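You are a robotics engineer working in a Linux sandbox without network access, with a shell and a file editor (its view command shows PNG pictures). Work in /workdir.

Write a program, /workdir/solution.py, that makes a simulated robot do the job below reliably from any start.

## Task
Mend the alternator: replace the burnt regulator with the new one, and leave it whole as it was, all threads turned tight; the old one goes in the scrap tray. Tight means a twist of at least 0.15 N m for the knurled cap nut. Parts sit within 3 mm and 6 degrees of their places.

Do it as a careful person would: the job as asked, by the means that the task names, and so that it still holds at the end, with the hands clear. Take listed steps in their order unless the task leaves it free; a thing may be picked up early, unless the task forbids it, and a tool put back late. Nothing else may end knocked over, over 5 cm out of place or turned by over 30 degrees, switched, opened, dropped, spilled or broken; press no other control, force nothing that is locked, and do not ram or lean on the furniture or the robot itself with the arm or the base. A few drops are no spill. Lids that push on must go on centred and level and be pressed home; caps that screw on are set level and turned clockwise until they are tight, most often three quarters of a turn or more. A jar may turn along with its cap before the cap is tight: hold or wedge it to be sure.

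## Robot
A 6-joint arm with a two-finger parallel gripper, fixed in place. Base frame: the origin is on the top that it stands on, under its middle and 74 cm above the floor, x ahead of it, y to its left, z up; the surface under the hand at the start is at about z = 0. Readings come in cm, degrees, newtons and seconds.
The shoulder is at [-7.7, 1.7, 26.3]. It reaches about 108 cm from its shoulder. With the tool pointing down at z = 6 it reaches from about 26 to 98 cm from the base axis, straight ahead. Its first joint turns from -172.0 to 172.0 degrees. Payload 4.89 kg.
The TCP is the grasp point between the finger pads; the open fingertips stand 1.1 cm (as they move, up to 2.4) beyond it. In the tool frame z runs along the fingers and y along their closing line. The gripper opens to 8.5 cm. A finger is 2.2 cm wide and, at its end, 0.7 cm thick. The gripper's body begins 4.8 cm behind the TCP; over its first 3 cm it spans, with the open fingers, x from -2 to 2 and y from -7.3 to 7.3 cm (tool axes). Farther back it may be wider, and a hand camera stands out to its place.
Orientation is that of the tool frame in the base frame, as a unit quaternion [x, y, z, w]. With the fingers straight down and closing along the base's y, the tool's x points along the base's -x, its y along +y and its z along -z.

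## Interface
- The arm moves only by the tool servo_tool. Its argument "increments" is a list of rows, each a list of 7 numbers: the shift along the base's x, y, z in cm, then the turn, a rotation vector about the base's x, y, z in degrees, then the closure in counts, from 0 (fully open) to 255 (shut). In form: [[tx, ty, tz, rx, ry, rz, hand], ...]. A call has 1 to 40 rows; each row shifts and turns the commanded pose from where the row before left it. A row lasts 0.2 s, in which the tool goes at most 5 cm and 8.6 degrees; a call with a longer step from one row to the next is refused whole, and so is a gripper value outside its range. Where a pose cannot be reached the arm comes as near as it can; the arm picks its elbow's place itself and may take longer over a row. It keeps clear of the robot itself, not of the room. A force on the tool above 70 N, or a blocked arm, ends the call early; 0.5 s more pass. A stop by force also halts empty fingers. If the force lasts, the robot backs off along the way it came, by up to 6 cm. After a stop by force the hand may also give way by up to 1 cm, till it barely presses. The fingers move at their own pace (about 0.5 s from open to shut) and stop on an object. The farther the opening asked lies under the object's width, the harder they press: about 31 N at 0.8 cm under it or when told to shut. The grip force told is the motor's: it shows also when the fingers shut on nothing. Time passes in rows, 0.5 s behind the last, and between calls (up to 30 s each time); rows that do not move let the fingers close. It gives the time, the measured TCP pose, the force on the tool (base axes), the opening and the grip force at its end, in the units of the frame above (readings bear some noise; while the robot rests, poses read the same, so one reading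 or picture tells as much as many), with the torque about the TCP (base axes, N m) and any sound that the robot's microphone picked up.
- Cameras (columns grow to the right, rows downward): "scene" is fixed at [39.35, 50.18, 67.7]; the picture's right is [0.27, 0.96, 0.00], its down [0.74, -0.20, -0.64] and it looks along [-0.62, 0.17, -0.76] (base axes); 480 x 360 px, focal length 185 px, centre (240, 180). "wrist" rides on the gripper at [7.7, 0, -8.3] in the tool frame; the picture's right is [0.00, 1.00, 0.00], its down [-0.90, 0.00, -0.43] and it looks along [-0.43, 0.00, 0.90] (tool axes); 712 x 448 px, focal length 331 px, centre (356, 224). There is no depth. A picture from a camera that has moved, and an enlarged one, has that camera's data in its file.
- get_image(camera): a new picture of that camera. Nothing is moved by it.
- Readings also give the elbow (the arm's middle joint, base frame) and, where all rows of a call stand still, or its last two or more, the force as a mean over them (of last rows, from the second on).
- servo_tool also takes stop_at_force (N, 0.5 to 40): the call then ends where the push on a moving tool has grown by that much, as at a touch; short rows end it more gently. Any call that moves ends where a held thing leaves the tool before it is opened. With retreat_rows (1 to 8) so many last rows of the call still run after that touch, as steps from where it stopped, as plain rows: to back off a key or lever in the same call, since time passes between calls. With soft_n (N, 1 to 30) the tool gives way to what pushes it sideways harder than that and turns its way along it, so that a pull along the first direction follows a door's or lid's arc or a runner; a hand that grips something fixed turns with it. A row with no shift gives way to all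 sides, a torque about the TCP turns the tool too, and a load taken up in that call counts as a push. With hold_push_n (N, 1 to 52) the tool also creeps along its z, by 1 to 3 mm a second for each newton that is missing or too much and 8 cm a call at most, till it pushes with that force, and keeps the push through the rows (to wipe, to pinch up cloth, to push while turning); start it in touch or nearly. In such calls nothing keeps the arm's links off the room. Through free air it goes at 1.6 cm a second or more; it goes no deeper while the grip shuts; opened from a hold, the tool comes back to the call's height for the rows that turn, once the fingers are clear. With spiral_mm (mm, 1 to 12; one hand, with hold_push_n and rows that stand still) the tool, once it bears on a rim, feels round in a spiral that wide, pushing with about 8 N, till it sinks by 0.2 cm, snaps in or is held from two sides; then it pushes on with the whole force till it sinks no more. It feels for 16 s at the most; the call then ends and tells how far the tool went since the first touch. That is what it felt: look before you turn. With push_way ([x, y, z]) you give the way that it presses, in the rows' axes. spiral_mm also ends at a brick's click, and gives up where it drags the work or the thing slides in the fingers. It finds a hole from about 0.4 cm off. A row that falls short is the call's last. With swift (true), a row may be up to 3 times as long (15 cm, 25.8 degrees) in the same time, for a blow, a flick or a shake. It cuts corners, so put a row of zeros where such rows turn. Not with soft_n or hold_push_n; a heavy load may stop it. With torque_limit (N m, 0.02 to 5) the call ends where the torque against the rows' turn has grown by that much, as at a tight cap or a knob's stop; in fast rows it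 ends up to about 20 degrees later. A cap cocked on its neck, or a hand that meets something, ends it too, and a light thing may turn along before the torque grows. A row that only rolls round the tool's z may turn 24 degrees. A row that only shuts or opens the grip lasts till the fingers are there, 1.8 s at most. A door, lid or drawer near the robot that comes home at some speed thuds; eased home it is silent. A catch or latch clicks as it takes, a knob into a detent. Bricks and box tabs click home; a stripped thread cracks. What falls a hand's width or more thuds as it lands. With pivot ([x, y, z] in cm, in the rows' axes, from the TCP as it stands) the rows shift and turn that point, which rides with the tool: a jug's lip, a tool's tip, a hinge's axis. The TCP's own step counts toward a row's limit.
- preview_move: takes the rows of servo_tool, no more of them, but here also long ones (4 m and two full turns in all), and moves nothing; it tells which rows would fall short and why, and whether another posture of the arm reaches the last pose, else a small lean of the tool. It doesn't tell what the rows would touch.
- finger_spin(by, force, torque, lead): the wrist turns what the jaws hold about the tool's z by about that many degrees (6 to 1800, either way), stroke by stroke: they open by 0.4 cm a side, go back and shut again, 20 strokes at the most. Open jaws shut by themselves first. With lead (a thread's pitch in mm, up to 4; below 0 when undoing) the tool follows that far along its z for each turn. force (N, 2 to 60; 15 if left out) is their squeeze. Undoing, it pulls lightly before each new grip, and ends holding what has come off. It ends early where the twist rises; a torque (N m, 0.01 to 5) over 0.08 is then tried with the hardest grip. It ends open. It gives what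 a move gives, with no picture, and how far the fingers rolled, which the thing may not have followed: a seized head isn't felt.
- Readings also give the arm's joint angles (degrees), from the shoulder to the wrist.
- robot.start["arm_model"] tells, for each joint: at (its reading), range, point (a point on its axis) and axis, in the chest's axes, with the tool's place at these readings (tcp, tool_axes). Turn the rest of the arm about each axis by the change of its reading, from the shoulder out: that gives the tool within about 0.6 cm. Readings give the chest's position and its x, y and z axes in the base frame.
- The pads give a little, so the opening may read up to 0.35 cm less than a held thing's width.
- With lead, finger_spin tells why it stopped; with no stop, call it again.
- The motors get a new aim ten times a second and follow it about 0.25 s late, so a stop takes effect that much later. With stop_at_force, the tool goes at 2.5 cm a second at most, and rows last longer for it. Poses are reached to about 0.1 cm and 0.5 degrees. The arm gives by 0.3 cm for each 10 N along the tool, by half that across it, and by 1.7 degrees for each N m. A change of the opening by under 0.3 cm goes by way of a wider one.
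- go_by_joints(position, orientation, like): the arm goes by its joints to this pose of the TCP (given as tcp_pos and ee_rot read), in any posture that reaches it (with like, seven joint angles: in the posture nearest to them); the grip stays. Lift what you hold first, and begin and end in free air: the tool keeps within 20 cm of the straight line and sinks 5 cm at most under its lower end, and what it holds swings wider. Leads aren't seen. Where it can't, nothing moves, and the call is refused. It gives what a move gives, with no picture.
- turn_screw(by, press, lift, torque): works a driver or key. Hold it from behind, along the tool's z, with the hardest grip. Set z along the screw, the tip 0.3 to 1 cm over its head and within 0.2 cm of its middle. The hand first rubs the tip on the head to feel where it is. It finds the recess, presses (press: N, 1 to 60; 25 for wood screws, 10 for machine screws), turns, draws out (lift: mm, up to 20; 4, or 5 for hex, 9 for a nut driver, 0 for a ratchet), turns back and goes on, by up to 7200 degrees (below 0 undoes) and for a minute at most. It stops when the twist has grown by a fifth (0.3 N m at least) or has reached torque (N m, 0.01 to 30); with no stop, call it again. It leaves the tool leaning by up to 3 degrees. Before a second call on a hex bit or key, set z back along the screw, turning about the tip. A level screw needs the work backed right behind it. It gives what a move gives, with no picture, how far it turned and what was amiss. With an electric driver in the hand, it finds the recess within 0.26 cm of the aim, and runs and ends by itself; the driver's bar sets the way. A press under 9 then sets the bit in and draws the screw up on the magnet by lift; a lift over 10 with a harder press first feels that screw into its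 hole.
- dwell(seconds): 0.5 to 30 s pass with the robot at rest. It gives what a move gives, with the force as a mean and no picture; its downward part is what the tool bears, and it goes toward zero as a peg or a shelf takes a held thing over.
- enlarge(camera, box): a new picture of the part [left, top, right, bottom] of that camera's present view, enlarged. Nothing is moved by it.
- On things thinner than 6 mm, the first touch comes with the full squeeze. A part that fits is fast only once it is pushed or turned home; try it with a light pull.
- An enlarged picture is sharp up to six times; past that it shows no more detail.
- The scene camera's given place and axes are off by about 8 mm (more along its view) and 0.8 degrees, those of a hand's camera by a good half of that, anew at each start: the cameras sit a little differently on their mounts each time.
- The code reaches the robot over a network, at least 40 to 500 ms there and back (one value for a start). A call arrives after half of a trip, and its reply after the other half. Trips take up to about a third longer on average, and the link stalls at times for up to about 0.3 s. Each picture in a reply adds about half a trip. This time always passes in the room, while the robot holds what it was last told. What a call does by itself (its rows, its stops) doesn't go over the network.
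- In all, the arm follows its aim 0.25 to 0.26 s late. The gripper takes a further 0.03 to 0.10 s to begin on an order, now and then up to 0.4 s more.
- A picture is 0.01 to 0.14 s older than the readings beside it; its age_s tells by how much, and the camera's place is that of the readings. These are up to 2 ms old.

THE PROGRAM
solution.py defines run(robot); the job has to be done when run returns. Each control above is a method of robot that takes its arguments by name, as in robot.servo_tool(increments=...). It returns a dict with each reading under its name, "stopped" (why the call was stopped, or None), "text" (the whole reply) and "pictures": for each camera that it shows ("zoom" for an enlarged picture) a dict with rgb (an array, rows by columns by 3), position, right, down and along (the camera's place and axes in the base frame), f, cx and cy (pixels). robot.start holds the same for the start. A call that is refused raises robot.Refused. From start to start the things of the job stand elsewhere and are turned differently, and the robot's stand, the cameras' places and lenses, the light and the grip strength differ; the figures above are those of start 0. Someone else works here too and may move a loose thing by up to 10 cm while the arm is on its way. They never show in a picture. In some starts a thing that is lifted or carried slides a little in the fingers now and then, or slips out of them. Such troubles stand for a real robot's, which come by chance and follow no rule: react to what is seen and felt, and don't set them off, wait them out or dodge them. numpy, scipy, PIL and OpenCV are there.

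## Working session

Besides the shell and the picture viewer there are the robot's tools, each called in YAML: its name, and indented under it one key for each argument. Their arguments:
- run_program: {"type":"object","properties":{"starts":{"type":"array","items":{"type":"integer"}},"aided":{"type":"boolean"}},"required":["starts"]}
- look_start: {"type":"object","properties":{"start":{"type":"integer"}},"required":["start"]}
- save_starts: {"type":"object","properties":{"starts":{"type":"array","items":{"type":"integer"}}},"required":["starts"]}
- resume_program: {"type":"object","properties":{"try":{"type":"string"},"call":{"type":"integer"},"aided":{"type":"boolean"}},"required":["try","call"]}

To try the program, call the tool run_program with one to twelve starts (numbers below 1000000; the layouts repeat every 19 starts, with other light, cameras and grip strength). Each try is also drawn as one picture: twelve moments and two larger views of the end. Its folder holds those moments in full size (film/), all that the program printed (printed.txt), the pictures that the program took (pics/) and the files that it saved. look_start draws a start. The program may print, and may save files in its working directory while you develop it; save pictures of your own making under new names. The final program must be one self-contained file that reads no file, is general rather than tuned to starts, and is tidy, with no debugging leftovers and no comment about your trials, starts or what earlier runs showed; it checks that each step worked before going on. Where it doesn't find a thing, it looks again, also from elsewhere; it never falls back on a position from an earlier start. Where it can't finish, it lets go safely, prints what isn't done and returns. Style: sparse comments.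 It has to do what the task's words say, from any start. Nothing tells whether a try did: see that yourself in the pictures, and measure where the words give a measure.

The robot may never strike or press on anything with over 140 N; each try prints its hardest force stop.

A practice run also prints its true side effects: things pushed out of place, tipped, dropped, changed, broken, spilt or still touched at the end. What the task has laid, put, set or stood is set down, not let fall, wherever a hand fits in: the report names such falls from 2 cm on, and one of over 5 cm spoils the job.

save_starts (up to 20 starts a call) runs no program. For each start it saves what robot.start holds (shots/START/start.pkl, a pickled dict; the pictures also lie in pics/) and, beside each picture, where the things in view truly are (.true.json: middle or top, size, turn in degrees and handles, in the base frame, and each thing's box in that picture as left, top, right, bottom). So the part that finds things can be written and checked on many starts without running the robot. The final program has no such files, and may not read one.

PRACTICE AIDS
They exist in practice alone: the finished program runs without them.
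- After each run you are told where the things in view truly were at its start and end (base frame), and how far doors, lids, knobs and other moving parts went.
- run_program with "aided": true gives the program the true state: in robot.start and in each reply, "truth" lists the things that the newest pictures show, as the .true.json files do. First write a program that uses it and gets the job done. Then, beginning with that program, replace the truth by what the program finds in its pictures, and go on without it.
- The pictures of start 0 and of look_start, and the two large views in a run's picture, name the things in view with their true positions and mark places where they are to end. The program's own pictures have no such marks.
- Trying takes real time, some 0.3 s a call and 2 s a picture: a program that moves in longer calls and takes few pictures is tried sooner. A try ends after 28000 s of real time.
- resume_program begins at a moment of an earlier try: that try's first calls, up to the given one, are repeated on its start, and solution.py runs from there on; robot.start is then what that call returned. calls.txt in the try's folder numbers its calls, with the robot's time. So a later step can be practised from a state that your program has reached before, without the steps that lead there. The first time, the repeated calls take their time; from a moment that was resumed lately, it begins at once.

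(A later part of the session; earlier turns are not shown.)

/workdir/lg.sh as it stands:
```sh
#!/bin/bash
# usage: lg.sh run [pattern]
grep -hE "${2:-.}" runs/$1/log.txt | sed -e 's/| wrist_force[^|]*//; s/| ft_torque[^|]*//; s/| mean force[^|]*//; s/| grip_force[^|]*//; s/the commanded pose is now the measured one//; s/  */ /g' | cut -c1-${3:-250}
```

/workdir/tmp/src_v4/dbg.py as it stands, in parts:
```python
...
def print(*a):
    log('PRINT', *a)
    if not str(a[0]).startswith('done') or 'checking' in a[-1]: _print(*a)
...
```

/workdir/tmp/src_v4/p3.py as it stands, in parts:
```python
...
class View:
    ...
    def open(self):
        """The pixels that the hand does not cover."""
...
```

```bash
cd /workdir; for s in 0 1 5; do echo == $s; ./lg.sh 024_start$s 'INJ|PRINT|examine|pinch|> servo' 220; done
```

```text
== 0
 39.5 PRINT done: finding the things
 464.4 PRINT done: taking off the cap nuts
 487.5 INJECTED DROP cover tool at [-1.3 11.6 23.1]
 487.5 > servo_tool {} tcp_pos: [9.99, 50.75, 25.65] | gripper_width: 0.0 
 493.1 PRINT a part slipped out of the fingers; looking again
 519.8 v29 examine cover [-0.5 8.5 1.6] False [-0.55 8.5 0. ] r[ 0. 0. 12.3] c [-0.55 8.5 1.55] [0.08, 0.06, 0.08, 0.25, 0.23, 0.17, 0.19, 0.28] T[-2.56 29.11 2. ] y8 t163
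 565.3 v41 examine cover [-2.4 29.7 1.6] True [-2.54 29.82 4.53] r[162.9 -4.4 -0.7] c [-2.57 29.37 3.05] [0.0, 0.67, 0.84, 0.39, 0.86, 0.69, 0.85, 0.68] T[-2.56 29.11 2. ] y8 t163
 565.3 pinch flaw 41.0 up [ 0. 0.29 -0.96] lean 1
 613.4 pinch flaw 22.8 up [-0. -1. -0.] lean 53
 666.2 pinch flaw 2.2 up [0. 0. 1.] lean 53
 710.0 PRINT done: taking off the cover
 768.0 PRINT done: putting the burnt regulator in the scrap tray
 812.1 PRINT done: fitting the new regulator
 835.0 INJECTED DROP cover tool at [ 0.4 4.5 23.2]
 835.0 > servo_tool {} tcp_pos: [17.01, 52.37, 25.64] | gripper_width: 0.0 
 842.2 PRINT a part slipped out of the fingers; looking again
 863.5 v78 examine cover [ 0.2 1.4 12.6] False [ 0.18 1.38 11. ] r[ 0. 0. -4.2] c [ 0.18 1.38 12.55] [0.22, 0.29, 0.28, 0.32, 0.33, 0.38, 0.35, 0.27] T[ 7.44 31.01 2.7 ] y-109 t0
 891.1 v81 examine cover [ 6.3 30.1 1.6] True [ 7.46 31.01 0. ] r[ 0. 0. -108.4] c [ 7.46 31.01 1.55] [0.0, 0.93, 0.87, 0.7, 0.87, 0.71, 0.88, 0.91] T[ 7.44 31.01 2.7 ] y-109 t0
 918.4 INJECTED DROP cover tool at [ 8. 18.7 23.1]
 918.4 > servo_tool {} tcp_pos: [2.73, 60.05, 25.66] | gripper_width: 0.0 
 924.5 PRINT a part slipped out of the fingers; looking again
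 947.3 v87 examine cover [ 5.1 19.4 1.6] True [ 5.06 19.44 0. ] r[ 0. -0. -81.9] c [ 5.06 19.44 1.55] [0.88, 0.69, 0.84, 0.66, 0.83, 0.88, 0.83, 0.89] T[ 5.13 19.41 2.7 ] y-81 t0
 989.5 PRINT done: fitting the cover
1386.5 PRINT done: tightening the cap nuts
1396.1 PRINT done: checking the scrap tray
== 1
 60.0 PRINT done: finding the things
 504.0 PRINT done: taking off the cap nuts
 530.6 INJECTED DROP cover tool at [ 3.8 -1.1 23.3]
 530.6 > servo_tool {} tcp_pos: [41.24, 23.53, 25.81] | gripper_width: 0.01 
 537.1 PRINT a part slipped out of the fingers; looking again
 564.5 v31 examine cover [ 3.6 -4.1 12.6] False [ 3.61 -4.09 11. ] r[ 0. 0. -3.7] c [ 3.61 -4.09 12.55] [0.21, 0.27, 0.36, 0.31, 0.33, 0.37, 0.32, 0.29] T[13.58 0.44 2.2 ] y90 t161
 592.6 v34 examine cover [14.2 0.2 1.6] True [13.09 -0.16 4.53] r[ 57. 163. 24.4] c [13.37 0.2 3.05] [0.49, 0.62, 0.79, 0.64, 0.81, 0.63, 0.8, 0.6] T[13.58 0.44 2.2 ] y90 t161
 592.6 pinch flaw 22.8 up [-0. -1. -0.] lean 53
 672.7 v44 examine cover [ 11. -19.1 5.5] True [ 8.02 -14.67 5.49] r[-76.3 57.1 -57.1] c [ 9.51 -14.24 5.49] [0.18, 0.82, 0.66, 0.91, 0.67, 0.82, 0.71, 0.76] T[ 10.52 -13.91 5.5 ] y-74 t90
 672.7 pinch flaw 2.2 up [0. 0. 1.] lean 53
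 719.9 PRINT done: taking off the cover
 775.7 PRINT done: putting the burnt regulator in the scrap tray
 821.9 PRINT done: fitting the new regulator
 849.4 INJECTED DROP cover tool at [ 6.2 -3.6 23.2]
 849.4 > servo_tool {} tcp_pos: [44.65, 23.43, 25.73] | gripper_width: 0.01 
 857.3 PRINT a part slipped out of the fingers; looking again
 901.4 v69 examine cover [ 4.4 -6.1 1.6] False [ 4.38 -6.05 0. ] r[ 0. 0. -35.5] c [ 4.38 -6.05 1.55] [0.1, 0.14, 0.18, 0.17, 0.16, 0.21, 0.19, 0.22] T[ 3.86 -20.69 2. ] y112 t164
 934.2 v75 examine cover [ 26.7 -13. 1.6] False [ 4.38 -6.05 0. ] r[ 0. 0. -35.5] c [ 4.38 -6.05 1.55] [0.0, 0.32, 0.36, 0.32, 0.35, 0.32, 0.31, 0.3] T[ 3.86 -20.69 2. ] y112 t164
 967.6 v81 examine cover [ 3.6 -20.9 1.6] True [ 3.14 -20.91 4.53] r[101.3 134.8 20.1] c [ 3.57 -20.78 3.05] [0.02, 0.53, 0.68, 0.55, 0.68, 0.55, 0.67, 0.54] T[ 3.86 -20.69 2. ] y112 t164
 967.6 pinch flaw 22.8 up [-0. -1. -0.] lean 53
 982.6 pinch flaw 22.8 up [-0. -1. -0.] lean 53
1038.6 pinch flaw 2.2 up [0. 0. 1.] lean 53
1111.5 INJECTED DROP cover tool at [ 5.8 -7.3 23.3]
1111.5 > servo_tool {} tcp_pos: [47.08, 20.54, 25.79] | gripper_width: 0.03 
1119.1 PRINT a part slipped out of the fingers; looking again
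1146.2 v98 examine cover [ 8.6 -8.6 1.6] True [ 6.89 -13.36 0. ] r[ 0. 0. 109.7] c [ 6.89 -13.36 1.55] [0.11, 0.88, 0.89, 0.72, 0.89, 0.67, 0.89, 0.7] T[ 6.84 -13.34 2.7 ] y111 t0
1194.7 PRINT done: fitting the cover
1626.0 PRINT done: tightening the cap nuts
1637.7 PRINT done: checking the scrap tray
== 5
 54.0 PRINT done: finding the things
 475.6 PRINT done: taking off the cap nuts
 500.1 INJECTED DROP cover tool at [-1.7 -6.7 23.3]
 500.1 > servo_tool {} tcp_pos: [28.15, 50.25, 25.78] | gripper_width: 0.01 
 506.3 PRINT a part slipped out of the fingers; looking again
 534.7 v30 examine cover [-2.5 -9.6 1.6] False [-2.47 -9.65 0. ] r[ 0. 0. -15.4] c [-2.47 -9.65 1.55] [0.09, 0.14, 0.21, 0.21, 0.25, 0.14, 0.31, 0.15] T[ -7.56 -18.89 2. ] y-42 t164
 557.1 v33 examine cover [ -7.4 -19.6 1.6] True [ -7.07 -18.32 4.53] r[154. -55.8 -8.3] c [ -7.36 -18.67 3.05] [0.05, 0.61, 0.78, 0.6, 0.78, 0.63, 0.78, 0.52] T[ -7.56 -18.89 2. ] y-42 t164
 557.1 pinch flaw 22.8 up [-0. -1. -0.] lean 53
 569.6 pinch flaw 41.0 up [ 0. 0.29 -0.96] lean 1
 575.6 pinch flaw 22.8 up [-0. -1. -0.] lean 53
 581.7 pinch flaw 41.0 up [ 0. 0.29 -0.96] lean 1
 587.7 pinch flaw 22.8 up [-0. -1. -0.] lean 53
 593.8 PRINT the cover does not stay where it was seen; looking again
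 617.4 v42 examine cover [ -7.3 -18.7 3.1] True [ -7.02 -18.34 4.53] r[153.1 -58.6 -8.8] c [ -7.32 -18.67 3.05] [0.78, 0.62, 0.77, 0.62, 0.77, 0.63, 0.77, 0.62] T[ -7.56 -18.89 2. ] y-42 t164
 617.4 pinch flaw 22.8 up [-0. -1. -0.] lean 53
 670.2 pinch flaw 2.2 up [0. 0. 1.] lean 53
 696.0 pinch flaw 2.2 up [0. 0. 1.] lean 53
 732.2 PRINT the cover does not sit in the fingers as it should; looking again
 762.7 v58 examine cover [-11.6 -18.7 1.6] True [-11.64 -18.72 0. ] r[ -0. -0. 162.3] c [-11.64 -18.72 1.55] [0.96, 0.96, 0.93, 0.96, 0.93, 0.76, 0.92, 0.76] T[-11.66 -18.7 2.7 ] y163 t0
 799.3 PRINT done: taking off the cover
 853.8 PRINT done: putting the burnt regulator in the scrap tray
 898.2 PRINT done: fitting the new regulator
 925.2 INJECTED DROP cover tool at [ -4.1 -12.2 23.4]
 925.2 > servo_tool {} tcp_pos: [33.75, 47.79, 25.91] | gripper_width: 0.01 
 931.7 PRINT a part slipped out of the fingers; looking again
 953.6 v81 examine cover [ -9.8 -12.7 1.6] True [ -9.76 -12.71 0. ] r[ -0. -0. -97.3] c [ -9.76 -12.71 1.55] [0.9, 0.9, 0.86, 0.9, 0.86, 0.68, 0.86, 0.67] T[ -9.77 -12.7 2.7 ] y-98 t0
 980.7 INJECTED DROP cover tool at [ 0.1 3.1 23.1]
 980.7 > servo_tool {} tcp_pos: [18.52, 52.0, 25.66] | gripper_width: 0.0 
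 988.5 PRINT a part slipped out of the fingers; looking again
1013.6 v89 examine cover [-0.1 -0.1 12.6] True [ 0.02 -0.48 12.18] r[ 0. 0. -20.6] c [ 0.02 -0.48 13.73] [0.35, 0.88, 0.82, 0.85, 0.83, 0.68, 0.83, 0.64] T[ 0.01 -0.48 14.9 ] y-20 t0
1055.2 PRINT done: fitting the cover
1503.5 PRINT done: tightening the cap nuts
1513.8 PRINT done: checking the scrap tray
```

```bash
cd /workdir && for s in 3 7; do echo == $s; ./lg.sh 024_start$s 'INJ|PRINT|examine|pinch|> servo' 260; done
```

```text
== 3
 53.3 PRINT done: finding the things
 496.9 PRINT done: taking off the cap nuts
 526.7 INJECTED DROP cover tool at [-0.8 10.1 23.2]
 526.7 > servo_tool {} tcp_pos: [6.45, 46.14, 25.77] | gripper_width: 0.0 
 533.1 PRINT a part slipped out of the fingers; looking again
 565.3 v30 examine cover [-0.3 7. 1.6] False [-0.28 7.02 0. ] r[ 0. 0. 10.1] c [-0.28 7.02 1.55] [0.07, 0.16, 0.14, 0.11, 0.16, 0.22, 0.2, 0.2] T[ 3.51 34.71 2. ] y-30 t164
 624.7 v42 examine cover [ 3.4 34.7 1.6] True [ 3.86 35.36 4.53] r[158. -42. -6.3] c [ 3.63 34.97 3.05] [0.0, 0.51, 0.71, 0.39, 0.68, 0.51, 0.67, 0.52] T[ 3.51 34.71 2. ] y-30 t164
 624.7 pinch flaw 41.0 up [ 0. 0.29 -0.96] lean 1
 644.3 PRINT the arm was stopped on its way; looking again
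 674.1 v46 examine cover [ 3.6 35. 3.1] True [ 3.84 35.37 4.53] r[158. -41.7 -6.2] c [ 3.62 34.97 3.05] [0.85, 0.66, 0.85, 0.68, 0.83, 0.67, 0.84, 0.66] T[ 3.51 34.71 2. ] y-30 t164
 674.1 pinch flaw 41.0 up [ 0. 0.29 -0.96] lean 1
 740.7 pinch flaw 41.0 up [ 0. 0.29 -0.96] lean 1
 782.9 pinch flaw 22.8 up [-0. -1. -0.] lean 53
 793.2 pinch flaw 41.0 up [ 0. 0.29 -0.96] lean 1
 800.0 pinch flaw 41.0 up [ 0. 0.29 -0.96] lean 1
 838.9 pinch flaw 22.8 up [-0. -1. -0.] lean 53
 846.3 pinch flaw 22.8 up [-0. -1. -0.] lean 53
 854.8 pinch flaw 22.8 up [-0. -1. -0.] lean 53
 863.3 pinch flaw 22.8 up [-0. -1. -0.] lean 53
 871.8 pinch flaw 22.8 up [-0. -1. -0.] lean 53
 956.9 v73 examine cover [-3.5 19.7 5.5] True [-2.47 22.04 5.41] r[ -18.2 -108.8 103.5] c [-3.24 20.7 5.41] [0.82, 0.92, 0.7, 0.81, 0.72, 0.82, 0.7, 0.76] T[-3.79 19.81 5.4 ] y150 t90
 956.9 pinch flaw 2.2 up [0. 0. 1.] lean 54
 985.5 > servo_tool {} tcp_pos: [0.93, 42.03, 10.48] | gripper_width: 0.0 | stopped in row 11: the held thing left the tool; 
 988.4 PRINT a part slipped out of the fingers; looking again
1012.7 v79 examine cover [-5.3 22. 1.6] True [-5.28 21.99 0. ] r[ -0. 0. -171.5] c [-5.28 21.99 1.55] [0.94, 0.94, 0.9, 0.78, 0.92, 0.74, 0.92, 0.73] T[-5.29 22. 2.7 ] y-172 t0
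1056.1 PRINT done: taking off the cover
1111.2 PRINT done: putting the burnt regulator in the scrap tray
1133.2 > servo_tool {'stop_at_force': 25} tcp_pos: [13.33, 61.29, 6.04] | gripper_width: 0.0 | stopped in row 8: the held thing left the tool; 
1136.5 PRINT a part slipped out of the fingers; looking again
1164.6 v97 examine new regulator [14.2 3. 1.1] True [14.2 3.04 0. ] r[ -0. -0. -33.6] c [14.2 3.04 1.1 ] [0.98, 0.98, 0.8, 0.49, 0.43, 0.87, 0.98, 0.39] T[14.41 3.31 1.1 ] y-33 t0
1209.9 PRINT done: fitting the new regulator
1237.7 INJECTED DROP cover tool at [-2.1 13.4 23.3]
1237.7 > servo_tool {} tcp_pos: [3.08, 44.85, 25.75] | gripper_width: 0.01 
1244.3 PRINT a part slipped out of the fingers; looking again
1270.6 v108 examine cover [-1.4 15.7 1.6] True [-1.4 15.75 0. ] r[ -0. -0. 141.4] c [-1.4 15.75 1.55] [0.9, 0.9, 0.9, 0.73, 0.91, 0.92, 0.91, 0.73] T[-1.39 15.71 2.7 ] y142 t0
1298.4 INJECTED DROP cover tool at [-1.1 7.6 23.3]
1298.4 > servo_tool {} tcp_pos: [8.92, 45.83, 25.57] | gripper_width: 0.03 
1306.0 PRINT a part slipped out of the fingers; looking again
1331.7 v116 examine cover [ 1.5 6. 12.6] False [ 1.51 5.99 11. ] r[ 0. 0. 60.6] c [ 1.51 5.99 12.55] [0.17, 0.28, 0.32, 0.29, 0.32, 0.36, 0.36, 0.34] T[-2.59 28.81 2. ] y67 t164
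1354.9 v119 examine cover [24. -9.4 1.6] False [ 1.51 5.99 11. ] r[ 0. 0. 60.6] c [ 1.51 5.99 12.55] [0.0, 0.36, 0.33, 0.32, 0.35, 0.31, 0.29, 0.26] T[-2.59 28.81 2. ] y67 t164
1404.8 v128 examine cover [-2.6 28.9 1.6] True [-3.31 29.12 4.53] r[137.4 91.9 13.7] c [-2.89 28.94 3.05] [0.0, 0.74, 0.89, 0.72, 0.89, 0.72, 0.88, 0.75] T[-2.59 28.81 2. ] y67 t164
1404.8 pinch flaw 41.0 up [ 0. 0.29 -0.96] lean 1
1462.0 pinch flaw 22.8 up [-0. -1. -0.] lean 53
1472.1 pinch flaw 41.0 up [ 0. 0.29 -0.96] lean 1
1479.2 pinch flaw 22.8 up [-0. -1. -0.] lean 53
1541.1 pinch flaw 2.2 up [0. 0. 1.] lean 53
1546.5 > servo_tool {} tcp_pos: [3.37, 40.78, 7.67] | gripper_width: 4.35 | stops so far: 1, the hardest at 70 N | stopped in row 8: the force on the tool passed its limit at 70 N (the readings are from after the stop); 
1549.0 PRINT the arm was stopped on its way; looking again
1578.2 v143 examine cover [-2.7 19.6 5.5] True [-1.99 20.93 5.39] r[ -40.8 -112. 118.4] c [-2.73 19.56 5.4 ] [0.96, 0.96, 0.69, 0.96, 0.68, 0.81, 0.69, 0.83] T[-3.19 18.61 5.4 ] y152 t90
1578.2 pinch flaw 22.8 up [-0. -1. -0.] lean 55
1654.0 pinch flaw 2.2 up [0. 0. 1.] lean 53
1672.8 pinch flaw 2.2 up [0. 0. 1.] lean 53
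1738.3 > servo_tool {} tcp_pos: [3.85, 47.45, 23.26] | gripper_width: 0.02 | heard: thud | stops so far: 1, the hardest at 70 N | stopped in row 8: the held thing left the tool; 
1740.7 PRINT a part slipped out of the fingers; looking again
1767.4 v161 examine cover [-3.1 17.2 1.6] True [-3.13 17.19 0. ] r[ -0. 0. -69.8] c [-3.13 17.19 1.55] [0.91, 0.71, 0.86, 0.9, 0.85, 0.69, 0.85, 0.7] T[-3.09 17.21 2.7 ] y-70 t0
1816.2 PRINT done: fitting the cover
2256.6 PRINT done: tightening the cap nuts
2268.2 PRINT done: checking the scrap tray
== 7
 40.9 PRINT done: finding the things
 466.5 PRINT done: taking off the cap nuts
 490.6 INJECTED DROP cover tool at [-2.7 9.5 23.1]
 490.6 > servo_tool {} tcp_pos: [58.14, -11.51, 25.63] | gripper_width: 0.0 
 496.2 PRINT a part slipped out of the fingers; looking again
 522.6 v29 examine cover [-2.5 6.4 1.6] False [-2.46 6.4 0. ] r[0. 0. 4.3] c [-2.46 6.4 1.55] [0.08, 0.11, 0.13, 0.13, 0.11, 0.11, 0.08, 0.08] T[-20.8 28.31 2. ] y79 t164
 566.4 v41 examine cover [ 21.5 -11.2 1.6] False [-2.46 6.4 0. ] r[0. 0. 4.3] c [-2.46 6.4 1.55] [0.0, 0.25, 0.24, 0.26, 0.26, 0.27, 0.3, 0.19] T[-20.8 28.31 2. ] y79 t164
 605.2 v50 examine cover [-21. 28.3 1.6] True [-21.55 28.44 4.53] r[130. 103.2 15.4] c [-21.11 28.34 3.05] [0.0, 0.6, 0.75, 0.59, 0.76, 0.59, 0.75, 0.57] T[-20.8 28.31 2. ] y79 t164
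 605.2 pinch flaw 41.0 up [ 0. 0.29 -0.96] lean 1
 629.7 > servo_tool {} tcp_pos: [45.62, 7.7, 16.14] | gripper_width: 0.0 | heard: thud
 632.2 PRINT a part slipped out of the fingers; looking again
 654.1 v58 examine cover [-23.3 19.4 1.6] True [-24.25 19.55 4.53] r[131.1 101.7 15.2] c [-23.81 19.44 3.05] [0.33, 0.48, 0.62, 0.48, 0.64, 0.56, 0.75, 0.5] T[-23.51 19.41 2. ] y75 t164
 654.1 pinch flaw 22.8 up [-0. -1. -0.] lean 53
 673.7 pinch flaw 41.0 up [ 0. 0.29 -0.96] lean 1
 682.4 pinch flaw 22.8 up [-0. -1. -0.] lean 53
 757.0 v70 examine cover [-23. 19.3 5.5] False [-23.38 20.78 5.49] r[ -15.6 119.4 -119.4] c [-22.98 19.28 5.49] [0.06, 0.18, 0.17, 0.2, 0.17, 0.11, 0.07, 0.25] T[-17.17 10.34 2. ] y-150 t164
 783.4 v76 examine cover [-16.6 9.9 1.6] True [-16.8 9.69 4.53] r[ 45.7 -167.6 -25.1] c [-17.03 10.08 3.05] [0.01, 0.58, 0.73, 0.54, 0.73, 0.53, 0.74, 0.53] T[-17.17 10.34 2. ] y-150 t164
 783.4 pinch flaw 22.8 up [-0. -1. -0.] lean 53
 795.5 pinch flaw 22.8 up [-0. -1. -0.] lean 53
 835.5 pinch flaw 2.2 up [0. 0. 1.] lean 53
 866.3 PRINT the cover does not sit in the fingers as it should; looking again
 895.2 v89 examine cover [-10.6 18.4 1.5] True [-10.57 18.38 0. ] r[ -0. -0. -63.4] c [-10.57 18.38 1.55] [0.81, 0.81, 0.8, 0.83, 0.79, 0.63, 0.8, 0.63] T[-10.5 18.39 2.7 ] y-63 t0
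 935.0 PRINT done: taking off the cover
 986.3 PRINT done: putting the burnt regulator in the scrap tray
1030.1 PRINT done: fitting the new regulator
1051.4 PRINT a part slipped out of the fingers; looking again
1072.5 v112 examine cover [-11.6 18.9 1.6] True [-11.73 18.9 0. ] r[ -0. -0. -43.5] c [-11.73 18.9 1.55] [0.79, 0.79, 0.74, 0.58, 0.73, 0.58, 0.73, 0.59] T[-11.7 18.88 2.7 ] y-44 t0
1100.7 INJECTED DROP cover tool at [-2.1 8.6 23.1]
1100.7 > servo_tool {} tcp_pos: [58.06, -12.58, 25.79] | gripper_width: 0.0 
1107.8 PRINT a part slipped out of the fingers; looking again
1130.7 v120 examine cover [-2.7 5.7 12.6] False [-2.74 5.65 11. ] r[ 0. 0. -12.8] c [-2.74 5.65 12.55] [0.18, 0.34, 0.36, 0.35, 0.42, 0.28, 0.3, 0.3] T[-9.7 27.51 2. ] y20 t163
1176.9 v132 examine cover [ 21.6 -11.3 1.6] False [-2.74 5.65 11. ] r[ 0. 0. -12.8] c [-2.74 5.65 12.55] [0.0, 0.26, 0.28, 0.27, 0.29, 0.22, 0.28, 0.28] T[-9.7 27.51 2. ] y20 t163
1213.0 v138 examine cover [-9.6 28.1 1.6] True [-10.07 28.16 4.53] r[157.1 45.5 6.8] c [-9.82 27.77 3.05] [0.0, 0.63, 0.81, 0.62, 0.81, 0.62, 0.82, 0.63] T[-9.7 27.51 2. ] y20 t163
1213.0 pinch flaw 41.0 up [ 0. 0.29 -0.96] lean 1
1262.8 pinch flaw 22.8 up [-0. -1. -0.] lean 53
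1291.6 v151 examine cover [-11. 19.6 3.1] True [-11.01 19.81 4.53] r[162.5 14. 2.1] c [-10.93 19.36 3.05] [0.75, 0.59, 0.75, 0.59, 0.75, 0.58, 0.74, 0.57] T[-10.92 19.09 2. ] y9 t164
1291.6 pinch flaw 41.0 up [ 0. 0.29 -0.96] lean 1
1332.0 pinch flaw 22.8 up [-0. -1. -0.] lean 53
1345.6 pinch flaw 41.0 up [ 0. 0.29 -0.96] lean 1
1354.9 pinch flaw 22.8 up [-0. -1. -0.] lean 53
1369.0 pinch flaw 41.0 up [ 0. 0.29 -0.96] lean 1
1378.2 pinch flaw 22.8 up [-0. -1. -0.] lean 53
1392.0 PRINT the cover does not stay where it was seen; looking again
1419.9 v164 examine cover [-11. 19.1 3.1] True [-11.07 19.52 4.53] r[162. 18.9 2.8] c [-10.97 19.07 3.05] [0.67, 0.51, 0.67, 0.5, 0.67, 0.54, 0.67, 0.5] T[-10.85 18.88 2. ] y26 t163
1419.9 pinch flaw 22.8 up [-0. -1. -0.] lean 53
1448.8 > servo_tool {} tcp_pos: [58.9, 8.74, 18.91] | gripper_width: 0.0 | stopped in row 10: the held thing left the tool; 
1454.8 PRINT a part slipped out of the fingers; looking again
1483.4 v172 examine cover [-10.9 23.6 1.6] False [-10.86 23.62 0. ] r[0. 0. 0.7] c [-10.86 23.62 1.55] [0.03, 0.45, 0.51, 0.41, 0.49, 0.36, 0.48, 0.41] T[-17.62 26.54 2. ] y18 t164
1506.8 v175 examine cover [ 4.7 25. 1.6] False [-10.86 23.62 0. ] r[0. 0. 0.7] c [-10.86 23.62 1.55] [0.0, 0.16, 0.17, 0.15, 0.09, 0.11, 0.13, 0.11] T[-17.62 26.54 2. ] y18 t164
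1530.3 v178 examine cover [-17.9 26.8 1.6] True [-17.9 27.11 4.53] r[160.8 28.2 4.2] c [-17.75 26.69 3.05] [0.04, 0.49, 0.67, 0.47, 0.66, 0.5, 0.67, 0.48] T[-17.62 26.54 2. ] y18 t164
1530.3 pinch flaw 41.0 up [ 0. 0.29 -0.96] lean 1
1577.2 pinch flaw 22.8 up [-0. -1. -0.] lean 53
1590.1 pinch flaw 22.8 up [-0. -1. -0.] lean 53
1619.3 > servo_tool {} tcp_pos: [55.09, 9.86, 22.53] | gripper_width: 0.01 | heard: thud | stopped in row 7: the held thing left the tool; 
1621.5 PRINT a part slipped out of the fingers; looking again
1647.4 v191 examine cover [-15.7 22.9 1.6] False [-15.68 22.94 0. ] r[ 0. 0. 10.5] c [-15.68 22.94 1.55] [0.02, 0.02, 0.01, 0.01, 0.01, 0.01, 0.01, 0.03] T[-65. -3.12 2. ] y149 t163
1693.5 v206 examine cover [ 5.7 25.4 1.6] False [-15.68 22.94 0. ] r[ 0. 0. 10.5] c [-15.68 22.94 1.55] [0.0, 0.15, 0.17, 0.13, 0.11, 0.12, 0.12, 0.16] T[-65. -3.12 2. ] y149 t163
1715.3 > servo_tool {} tcp_pos: [80.12, 17.37, 32.86] | gripper_width: 8.51 | stops so far: 1, the hardest at 77 N | stopped in row 31: the force on the tool passed its limit at 77 N (the readings are from after the stop); 
1722.9 v211 examine cover [-10.3 39.6 1.6] False [-15.68 22.94 0. ] r[ 0. 0. 10.5] c [-15.68 22.94 1.55] [0.14, 0.16, 0.1, 0.13, 0.16, 0.19, 0.14, 0.13] T[-65. -3.12 2. ] y149 t163
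1780.7 PRINT stopped: the cover is nowhere to be seen
```

View /workdir/runs/024_start14/film.png

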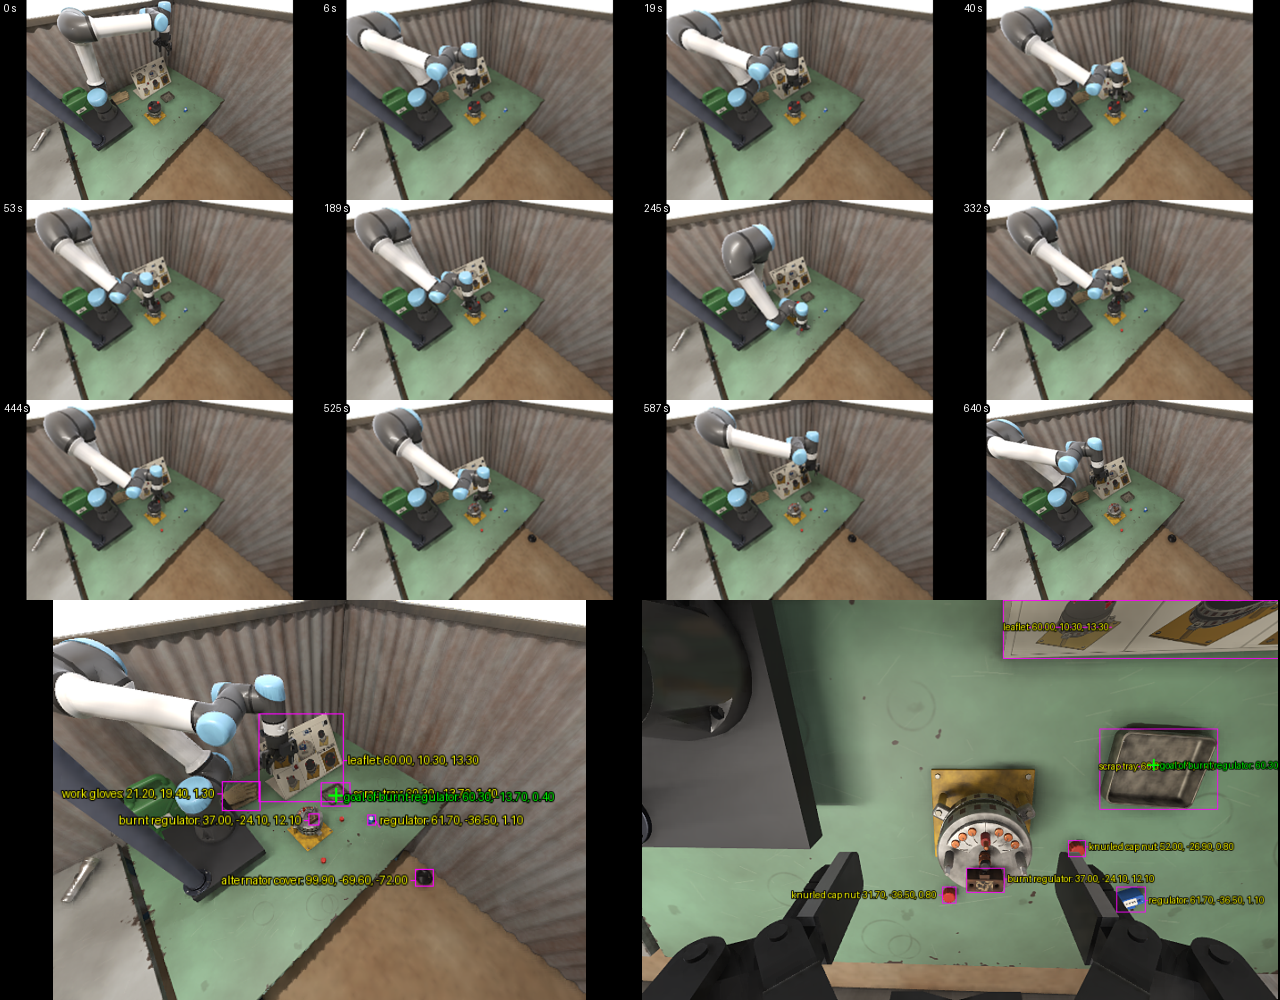

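```bash
cd /workdir && for s in 14 2 4; do echo == $s; ./lg.sh 024_start$s 'INJ|PRINT|examine|pinch|> servo' 260; done; ./lg.sh 024_start3 '^15[2-4]' 250; grep -E " 15[34][0-9]\." runs/024_start3/calls.txt | cut -c1-200 | head -30
```

```text
== 14
 39.8 PRINT done: finding the things
 465.1 PRINT done: taking off the cap nuts
 485.7 INJECTED DROP cover tool at [ 3.8 -4.5 23.3]
 485.7 > servo_tool {} tcp_pos: [40.8, -25.98, 25.85] | gripper_width: 0.02 
 491.5 PRINT a part slipped out of the fingers; looking again
 520.0 v29 examine cover [ 3.8 -7.6 1.6] False [ 3.84 -7.58 0. ] r[0. 0. 0.8] c [ 3.84 -7.58 1.55] [0.09, 0.12, 0.15, 0.11, 0.1, 0.21, 0.13, 0.17] T[ 62.85 -48.18 -72. ] y137 t164
 551.0 v35 examine cover [22.6 6.9 1.6] False [ 3.84 -7.58 0. ] r[0. 0. 0.8] c [ 3.84 -7.58 1.55] [0.0, 0.23, 0.26, 0.23, 0.28, 0.28, 0.34, 0.24] T[ 62.85 -48.18 -72. ] y137 t164
 624.0 v62 examine cover [-2.2 7.4 1.6] False [ 3.84 -7.58 0. ] r[0. 0. 0.8] c [ 3.84 -7.58 1.55] [0.04, 0.24, 0.21, 0.25, 0.21, 0.29, 0.24, 0.24] T[ 62.85 -48.18 -72. ] y137 t164
 624.0 > servo_tool {} tcp_pos: [34.7, -9.45, 27.71] | gripper_width: 8.53 | the upper arm leant on something, up to 154 N | hardest press of base, trunk or arm so far: 152 N | stops so far: 1 | stopped in row 8: the arm was blocked (upper arm on something out
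 632.0 > servo_tool {} tcp_pos: [34.73, -9.4, 28.49] | gripper_width: 8.53 | the upper arm leant on something, up to 131 N | hardest press of base, trunk or arm so far: 152 N | stops so far: 2 | stopped in row 4: the arm was blocked (upper arm on something out
 633.8 > servo_tool {} tcp_pos: [34.69, -9.31, 29.32] | gripper_width: 8.53 | the upper arm leant on something, up to 119 N | hardest press of base, trunk or arm so far: 152 N | stops so far: 3 | stopped in row 4: the arm was blocked (upper arm on something ou
 635.3 > servo_tool {} tcp_pos: [34.78, -9.27, 30.3] | gripper_width: 8.53 | the upper arm leant on something, up to 124 N | hardest press of base, trunk or arm so far: 152 N | stops so far: 4 | stopped in row 4: the arm was blocked (upper arm on something out
 637.1 PRINT stopped: the cover is nowhere to be seen
 637.9 > servo_tool {} tcp_pos: [34.89, -9.31, 31.8] | gripper_width: 8.53 | the upper arm leant on something, up to 109 N | hardest press of base, trunk or arm so far: 152 N | stops so far: 5 | stopped in row 5: the arm was blocked (upper arm on something out
== 2
 36.1 PRINT done: finding the things
 450.9 PRINT done: taking off the cap nuts
 470.5 INJECTED DROP cover tool at [-6.8 19.1 23.3]
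 470.5 > servo_tool {} tcp_pos: [-2.53, 45.19, 25.77] | gripper_width: 0.0 
 476.9 PRINT a part slipped out of the fingers; looking again
 498.5 v27 examine cover [-5.3 15.8 1.6] True [-5.34 15.77 0. ] r[-0. -0. 26.6] c [-5.34 15.77 1.55] [0.93, 0.93, 0.9, 0.94, 0.89, 0.74, 0.9, 0.74] T[-5.34 15.82 2.7 ] y27 t0
 531.6 PRINT done: taking off the cover
 576.9 PRINT done: putting the burnt regulator in the scrap tray
 614.1 PRINT done: fitting the new regulator
 635.6 INJECTED DROP cover tool at [-0. 3.5 23.3]
 635.6 > servo_tool {} tcp_pos: [13.02, 51.88, 25.78] | gripper_width: 0.03 
 642.4 PRINT a part slipped out of the fingers; looking again
 662.9 v52 examine cover [-0.1 0.4 12.6] False [-0.09 0.39 11. ] r[0. 0. 0.7] c [-0.09 0.39 12.55] [0.28, 0.39, 0.38, 0.37, 0.36, 0.36, 0.34, 0.28] T[-33.61 23.3 2. ] y61 t164
 691.6 v58 examine cover [22.8 -3.7 1.6] False [-0.09 0.39 11. ] r[0. 0. 0.7] c [-0.09 0.39 12.55] [0.0, 0.3, 0.29, 0.31, 0.3, 0.31, 0.33, 0.31] T[-33.61 23.3 2. ] y61 t164
 726.1 v73 examine cover [13.4 25.9 1.6] False [-0.09 0.39 11. ] r[0. 0. 0.7] c [-0.09 0.39 12.55] [0.0, 0.04, 0.06, 0.06, 0.08, 0.11, 0.12, 0.1] T[-33.61 23.3 2. ] y61 t164
 776.5 PRINT stopped: the cover is nowhere to be seen
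== 4
 55.4 PRINT done: finding the things
 490.8 PRINT done: taking off the cap nuts
 519.2 INJECTED DROP cover tool at [ -4. -10.6 23.4]
 519.2 > servo_tool {} tcp_pos: [13.0, -47.88, 25.94] | gripper_width: 0.0 
 526.8 PRINT a part slipped out of the fingers; looking again
 555.1 v30 examine cover [ -4.2 -13.7 1.6] False [ -4.16 -13.65 0. ] r[0. 0. 0.] c [ -4.16 -13.65 1.55] [0.06, 0.16, 0.1, 0.15, 0.11, 0.08, 0.07, 0.08] T[-33.08 -88.39 -71.3 ] y-56 t0
 647.0 v57 examine cover [ 14. -34.4 1.6] False [ -4.16 -13.65 0. ] r[0. 0. 0.] c [ -4.16 -13.65 1.55] [0.0, 0.07, 0.06, 0.09, 0.25, 0.07, 0.04, 0.26] T[-33.08 -88.39 -71.3 ] y-56 t0
 679.9 PRINT stopped: the cover is nowhere to be seen
1521.1 v138 hold cover [-0.38 0.12 0.07] r[-0.2 -2.6 -4.8] w 0.36 [0.92, 0.92] at [-2.7 21.19 8.82] r[ -26.5 -107.9 112.4] T[-3.99 19.01 9. ] y152 t89
1529.1 lower left -0.07 off [ 0.08 0.03 -0. ] r[0.2 0.1 0.3] F [-0.2, -0.8, 1.4] touch True
1541.1 v139 sight cover True [-1.95 20.99 5.49] r[ -28.2 -111.4 111.4] [0.97] T[-3.19 18.61 5.4 ] y152 t90
1541.1 pinch flaw 2.2 up [0. 0. 1.] lean 53
1546.5 > servo_tool {} tcp_pos: [3.37, 40.78, 7.67] | gripper_width: 4.35 | stops so far: 1, the hardest at 70 N | stopped in row 8: the force on the tool passed its limit at 70 N (the readings are from after the stop); 
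1549.0 PRINT the arm was stopped on its way; looking again
733 1530.4 s servo_tool
734 1532.3 s servo_tool
735 1532.8 s preview_move
736 1535.7 s servo_tool
737 1538.8 s servo_tool
738 1541.1 s servo_tool
739 1541.5 s enlarge
740 1542.1 s preview_move
741 1543.4 s servo_tool
742 1546.5 s servo_tool
743 1549.0 s servo_tool
```

```bash
cd /workdir && grep -h "upper arm" runs/024_start14/log.txt | head -2; grep -l "upper arm\|leant\|blocked" runs/*/log.txt; ls runs/024_start14 | grep -v pkl; ls shots | tr '\n' ' '; python3 - <<'E'
import pickle,glob,numpy as np,json
np.set_printoptions(suppress=True,precision=1,linewidth=200)
for s in range(19):
    d=pickle.load(open(f'shots/{s}/start.pkl','rb'))
    m=d['arm_model']; foot=np.array(m['point'][0][:2])+d['chest position'][:2]
    t=[x for f in glob.glob(f'shots/{s}/**/*.true.json',recursive=True) for x in (lambda j: j if isinstance(j,list) else j.get('things',[]))(json.load(open(f)))]
    c=[x for x in t if 'cover' in x['name']]
    c=np.array(c[0]['centre'][:2]) if c else None
    print(s,'foot',foot,'tcp',np.array(d['tcp_pos']),'elbow',np.array(d['elbow']),'q',np.array(d['joint angles']),'alt',c,None if c is None else (round(np.linalg.norm(c-foot),1),round(np.degrees(np.arctan2(*(c-foot)[::-1])))))
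print({k:np.array(v) for k,v in m.items()})
E
```

```text
 624.0    > servo_tool {} tcp_pos: [34.7, -9.45, 27.71] | wrist_force: [0.3, 0.1, 0.0] | ft_torque: [-0.01, 0.05, -0.04] | gripper_width: 8.53 | grip_force: 0.1 | the upper arm leant on something, up to 154 N | hardest press of base, trunk or arm so far: 152 N | stops so far: 1 | stopped in row 8: the arm was blocked (upper arm on something outside); the commanded pose is now the measured one
 632.0    > servo_tool {} tcp_pos: [34.73, -9.4, 28.49] | wrist_force: [-1.1, 0.1, -0.3] | ft_torque: [-0.02, -0.03, -0.03] | gripper_width: 8.53 | grip_force: 0.0 | the upper arm leant on something, up to 131 N | hardest press of base, trunk or arm so far: 152 N | stops so far: 2 | stopped in row 4: the arm was blocked (upper arm on something outside); the commanded pose is now the measured one
runs/019_start16/log.txt
runs/024_start14/log.txt
calls.txt
film
film.png
log.txt
pics
printed.txt
solution.py
0 1 10 11 12 13 14 15 16 17 18 2 3 4 5 6 7 8 9 0 foot [6. 0.] tcp [-2.  43.9 43. ] elbow [ 4.5 -6.3 68.6] q [ 82.8  -9.    0.  100.5  91.6  90.   82.8] alt [21.5 52. ] (np.float64(54.3), 73)
1 foot [ 6. -0.] tcp [45.8 -4.3 38.9] elbow [-3.9  5.4 67.1] q [-25.7 -15.4   0.  111.5  96.1  90.  -25.8] alt [37.8 21.6] (np.float64(38.4), 34)
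2 foot [6. 0.] tcp [ 7.3 54.5 36.8] elbow [ 6.5  4.6 68.6] q [ 74.4   5.9   0.   95.2 101.1  90.   74.4] alt [16.5 52. ] (np.float64(53.0), 79)
3 foot [6. 0.] tcp [17.6 40.4 37. ] elbow [ 0.2 -6.6 67.7] q [ 55.5 -11.9   0.  111.7  99.8  90.   55.4] alt [16.5 47. ] (np.float64(48.2), 77)
4 foot [ 6. -0.] tcp [ 30.9 -38.2  41.1] elbow [ 5.4  5.4 68.5] q [-74.1  -7.4   0.  102.1  94.6  90.  -74.1] alt [ 23.5 -52. ] (np.float64(54.9), -71)
5 foot [6. 0.] tcp [-15.2  54.   39.6] elbow [ 4.4  7.3 67.9] q [98.1 10.1  0.  86.3 96.4 90.  98.1] alt [21.5 52. ] (np.float64(54.3), 73)
6 foot [6. 0.] tcp [ 46.8 -11.   43. ] elbow [-1.2  5.6 68. ] q [-33.6 -12.5   0.  103.3  90.9  90.  -33.6] alt [ 37.  -21.5] (np.float64(37.7), -35)
7 foot [ 6. -0.] tcp [ 23.7 -39.9  36.8] elbow [ 6.3  7.1 68.3] q [-84.   -9.4   0.  110.1 100.6  90.  -84. ] alt [ 53.4 -20.2] (np.float64(51.5), -23)
8 foot [6. 0.] tcp [ 62.  -14.5  36.4] elbow [13.1 -3.  68.1] q [-27.9  10.6   0.   90.4 101.   90.  -27.9] alt [ 52.  -16.5] (np.float64(48.9), -20)
9 foot [6. 0.] tcp [33.1 55.1 38.1] elbow [12.7  9.1 67.4] q [51.2 15.1  0.  82.2 97.4 90.  51.2] alt [11.5 52. ] (np.float64(52.3), 84)
10 foot [6. 0.] tcp [-2.6 45.4 44.6] elbow [ 4.8 -5.1 68.4] q [83.9 -6.7  0.  96.2 89.5 90.  83.9] alt [11.5 47. ] (np.float64(47.3), 83)
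11 foot [ 6. -0.] tcp [ 54. -33.  37.] elbow [11.9 -5.5 67.9] q [-47.9  11.    0.   89.1 100.1  90.  -47.9] alt [ 37.  -21.5] (np.float64(37.7), -35)
12 foot [ 6. -0.] tcp [27.1 58.  37.3] elbow [11.4 10.2 67.3] q [57.5 15.7  0.  82.7 98.4 90.  57.5] alt [41.4 18. ] (np.float64(39.7), 27)
13 foot [6. 0.] tcp [46.6 37.1 35.8] elbow [10.2  3.1 68.6] q [ 28.3   6.9   0.   95.6 102.5  90.   28.3] alt [11.5 47. ] (np.float64(47.3), 83)
14 foot [6. 0.] tcp [63.5 -3.5 43.2] elbow [12.8 -1.5 68.3] q [-16.9   9.4   0.   81.8  91.1  90.  -16.9] alt [ 37.  -21.5] (np.float64(37.7), -35)
15 foot [6. 0.] tcp [19.5 47.8 40.2] elbow [ 4.9 -0.5 68.6] q [58.6 -1.6  0.  98.  96.4 90.  58.6] alt [11.5 47. ] (np.float64(47.3), 83)
16 foot [ 6. -0.] tcp [ 46.7 -25.7  44.2] elbow [ 4.5  2.6 68.6] q [-48.5  -4.1   0.   94.5  90.4  90.  -48.5] alt [ 23.5 -52. ] (np.float64(54.8), -71)
17 foot [ 6. -0.] tcp [18.2 55.8 38.6] elbow [ 8.2  6.4 68.5] q [64.1  9.   0.  89.  98.  90.  64.1] alt [16.5 52. ] (np.float64(53.1), 79)
18 foot [6. 0.] tcp [-0.  57.6 37.1] elbow [ 6.2  8.1 67.8] q [82.6 10.5  0.  89.4 99.9 90.  82.6] alt [16.5 47. ] (np.float64(48.2), 77)
{'at': array([82.6, 10.5,  0. , 89.4, 99.9, 90. , 82.6]), 'range': array([[-170.,  170.],
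       [ -95.,  112.],
       [   0.,    0.],
       [   2.,  164.],
       [ -66.,  273.],
       [-170.,  170.],
       [-175.,  175.]]), 'point': array([[ 6. ,  0. ,  0. ],
       [-7.7,  1.8,  0. ],
       [-7.7,  1.8,  0. ],
       [ 6.3,  7.8, 41.8],
       [11.3, 46.1, 35. ],
       [-1.3, 47.7, 35. ],
       [-0. , 57.6, 25.1]]), 'axis': array([[ 0. ,  0. ,  1. ],
       [-1. ,  0.1,  0. ],
       [ 0. ,  0. ,  0. ],
       [-1. ,  0.1,  0. ],
       [ 1. , -0.1,  0. ],
       [-0.1, -1. , -0. ],
       [ 0. ,  0. , -1. ]]), 'slides': array([False, False, False, False, False, False, False]), 'tcp': array([-0. , 57.6, 10.8]), 'tool_axes': array([[-1.,  0., -0.],
       [ 0.,  1.,  0.],
       [ 0.,  0., -1.]])}
```

```bash
cd /workdir && ls runs/024_start14/film | head -20
```

```text
00_0s.png
01_6s.png
02_19s.png
03_40s.png
04_53s.png
05_189s.png
06_245s.png
07_332s.png
08_444s.png
09_525s.png
10_587s.png
11_640s.png
```

```bash
cd /workdir && grep -h "upper arm\|leant\|blocked" runs/019_start16/log.txt | cut -c1-600; python3 - <<'E'
import cv2,numpy as np,pickle,glob
ims=[cv2.imread(f'runs/024_start14/film/{n}.png') for n in ('00_0s','01_6s','10_587s','11_640s')]
print(ims[0].shape)
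ims=[cv2.resize(i,(720,540),interpolation=cv2.INTER_CUBIC) for i in ims]
cv2.imwrite('tmp/a.png',np.vstack([np.hstack(ims[:2]),np.hstack(ims[2:])]))
np.set_printoptions(suppress=True,precision=1,linewidth=200)
for f in sorted(glob.glob('runs/024_start14/v*.pkl')):
    d=pickle.load(open(f,'rb')); p=d['tool'][:3,3]; o=p[:2]-[6,0]
    if np.linalg.norm(o)<37: print(f[-7:],d['time'],p,'r %.1f b %.0f'%(np.linalg.norm(o),np.degrees(np.arctan2(o[1],o[0]))))
E
```

```text
 670.8    > servo_tool {} tcp_pos: [22.28, -70.83, 5.94] | wrist_force: [-0.4, -0.1, 0.6] | ft_torque: [-0.04, 0.0, 0.01] | gripper_width: 4.4 | grip_force: 32.9 | the forearm leant on something, up to 20 N | stops so far: 1 | stopped in row 5: the arm was blocked; the commanded pose is now the measured one
 672.6    > servo_tool {'stop_at_force': 5} tcp_pos: [22.28, -71.0, 6.14] | wrist_force: [-0.2, -0.1, -1.2] | ft_torque: [-0.01, -0.02, -0.01] | gripper_width: 4.4 | grip_force: 33.8 | the forearm leant on something, up to 71 N | hardest press of base, trunk or arm so far: 68 N | stops so far: 2 | stopped in row 3: the arm was blocked (forearm on something outside); the commanded pose is now the measured one
 673.8    > servo_tool {'stop_at_force': 4} tcp_pos: [22.26, -71.15, 6.14] | wrist_force: [0.2, 0.6, 0.5] | ft_torque: [0.01, 0.02, 0.03] | gripper_width: 4.4 | grip_force: 33.4 | the forearm leant on something, up to 78 N | hardest press of base, trunk or arm so far: 77 N | stops so far: 3 | stopped in row 3: the arm was blocked (forearm on something outside); the commanded pose is now the measured one
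(400, 640, 3)
007.pkl 28.2 [ 32.7 -21.5  20.1] r 34.3 b -39
009.pkl 35.6 [ 32.8 -21.5  20.1] r 34.4 b -39
011.pkl 44.2 [ 35.4 -19.6  21.6] r 35.3 b -34
012.pkl 48.7 [ 32.7 -21.6  20.9] r 34.3 b -39
013.pkl 232.9 [ 32.8 -21.5  17.9] r 34.3 b -39
022.pkl 475.7 [ 37.  -18.4  20.7] r 36.1 b -31
023.pkl 480.8 [ 36.9 -18.5  16.9] r 36.1 b -31
060.pkl 609.5 [ 38.8 -11.7  14.7] r 34.8 b -20
061.pkl 617.5 [ 30.8 -16.6  18.1] r 29.8 b -34
062.pkl 624.0 [34.7 -9.3 14.7] r 30.2 b -18
```

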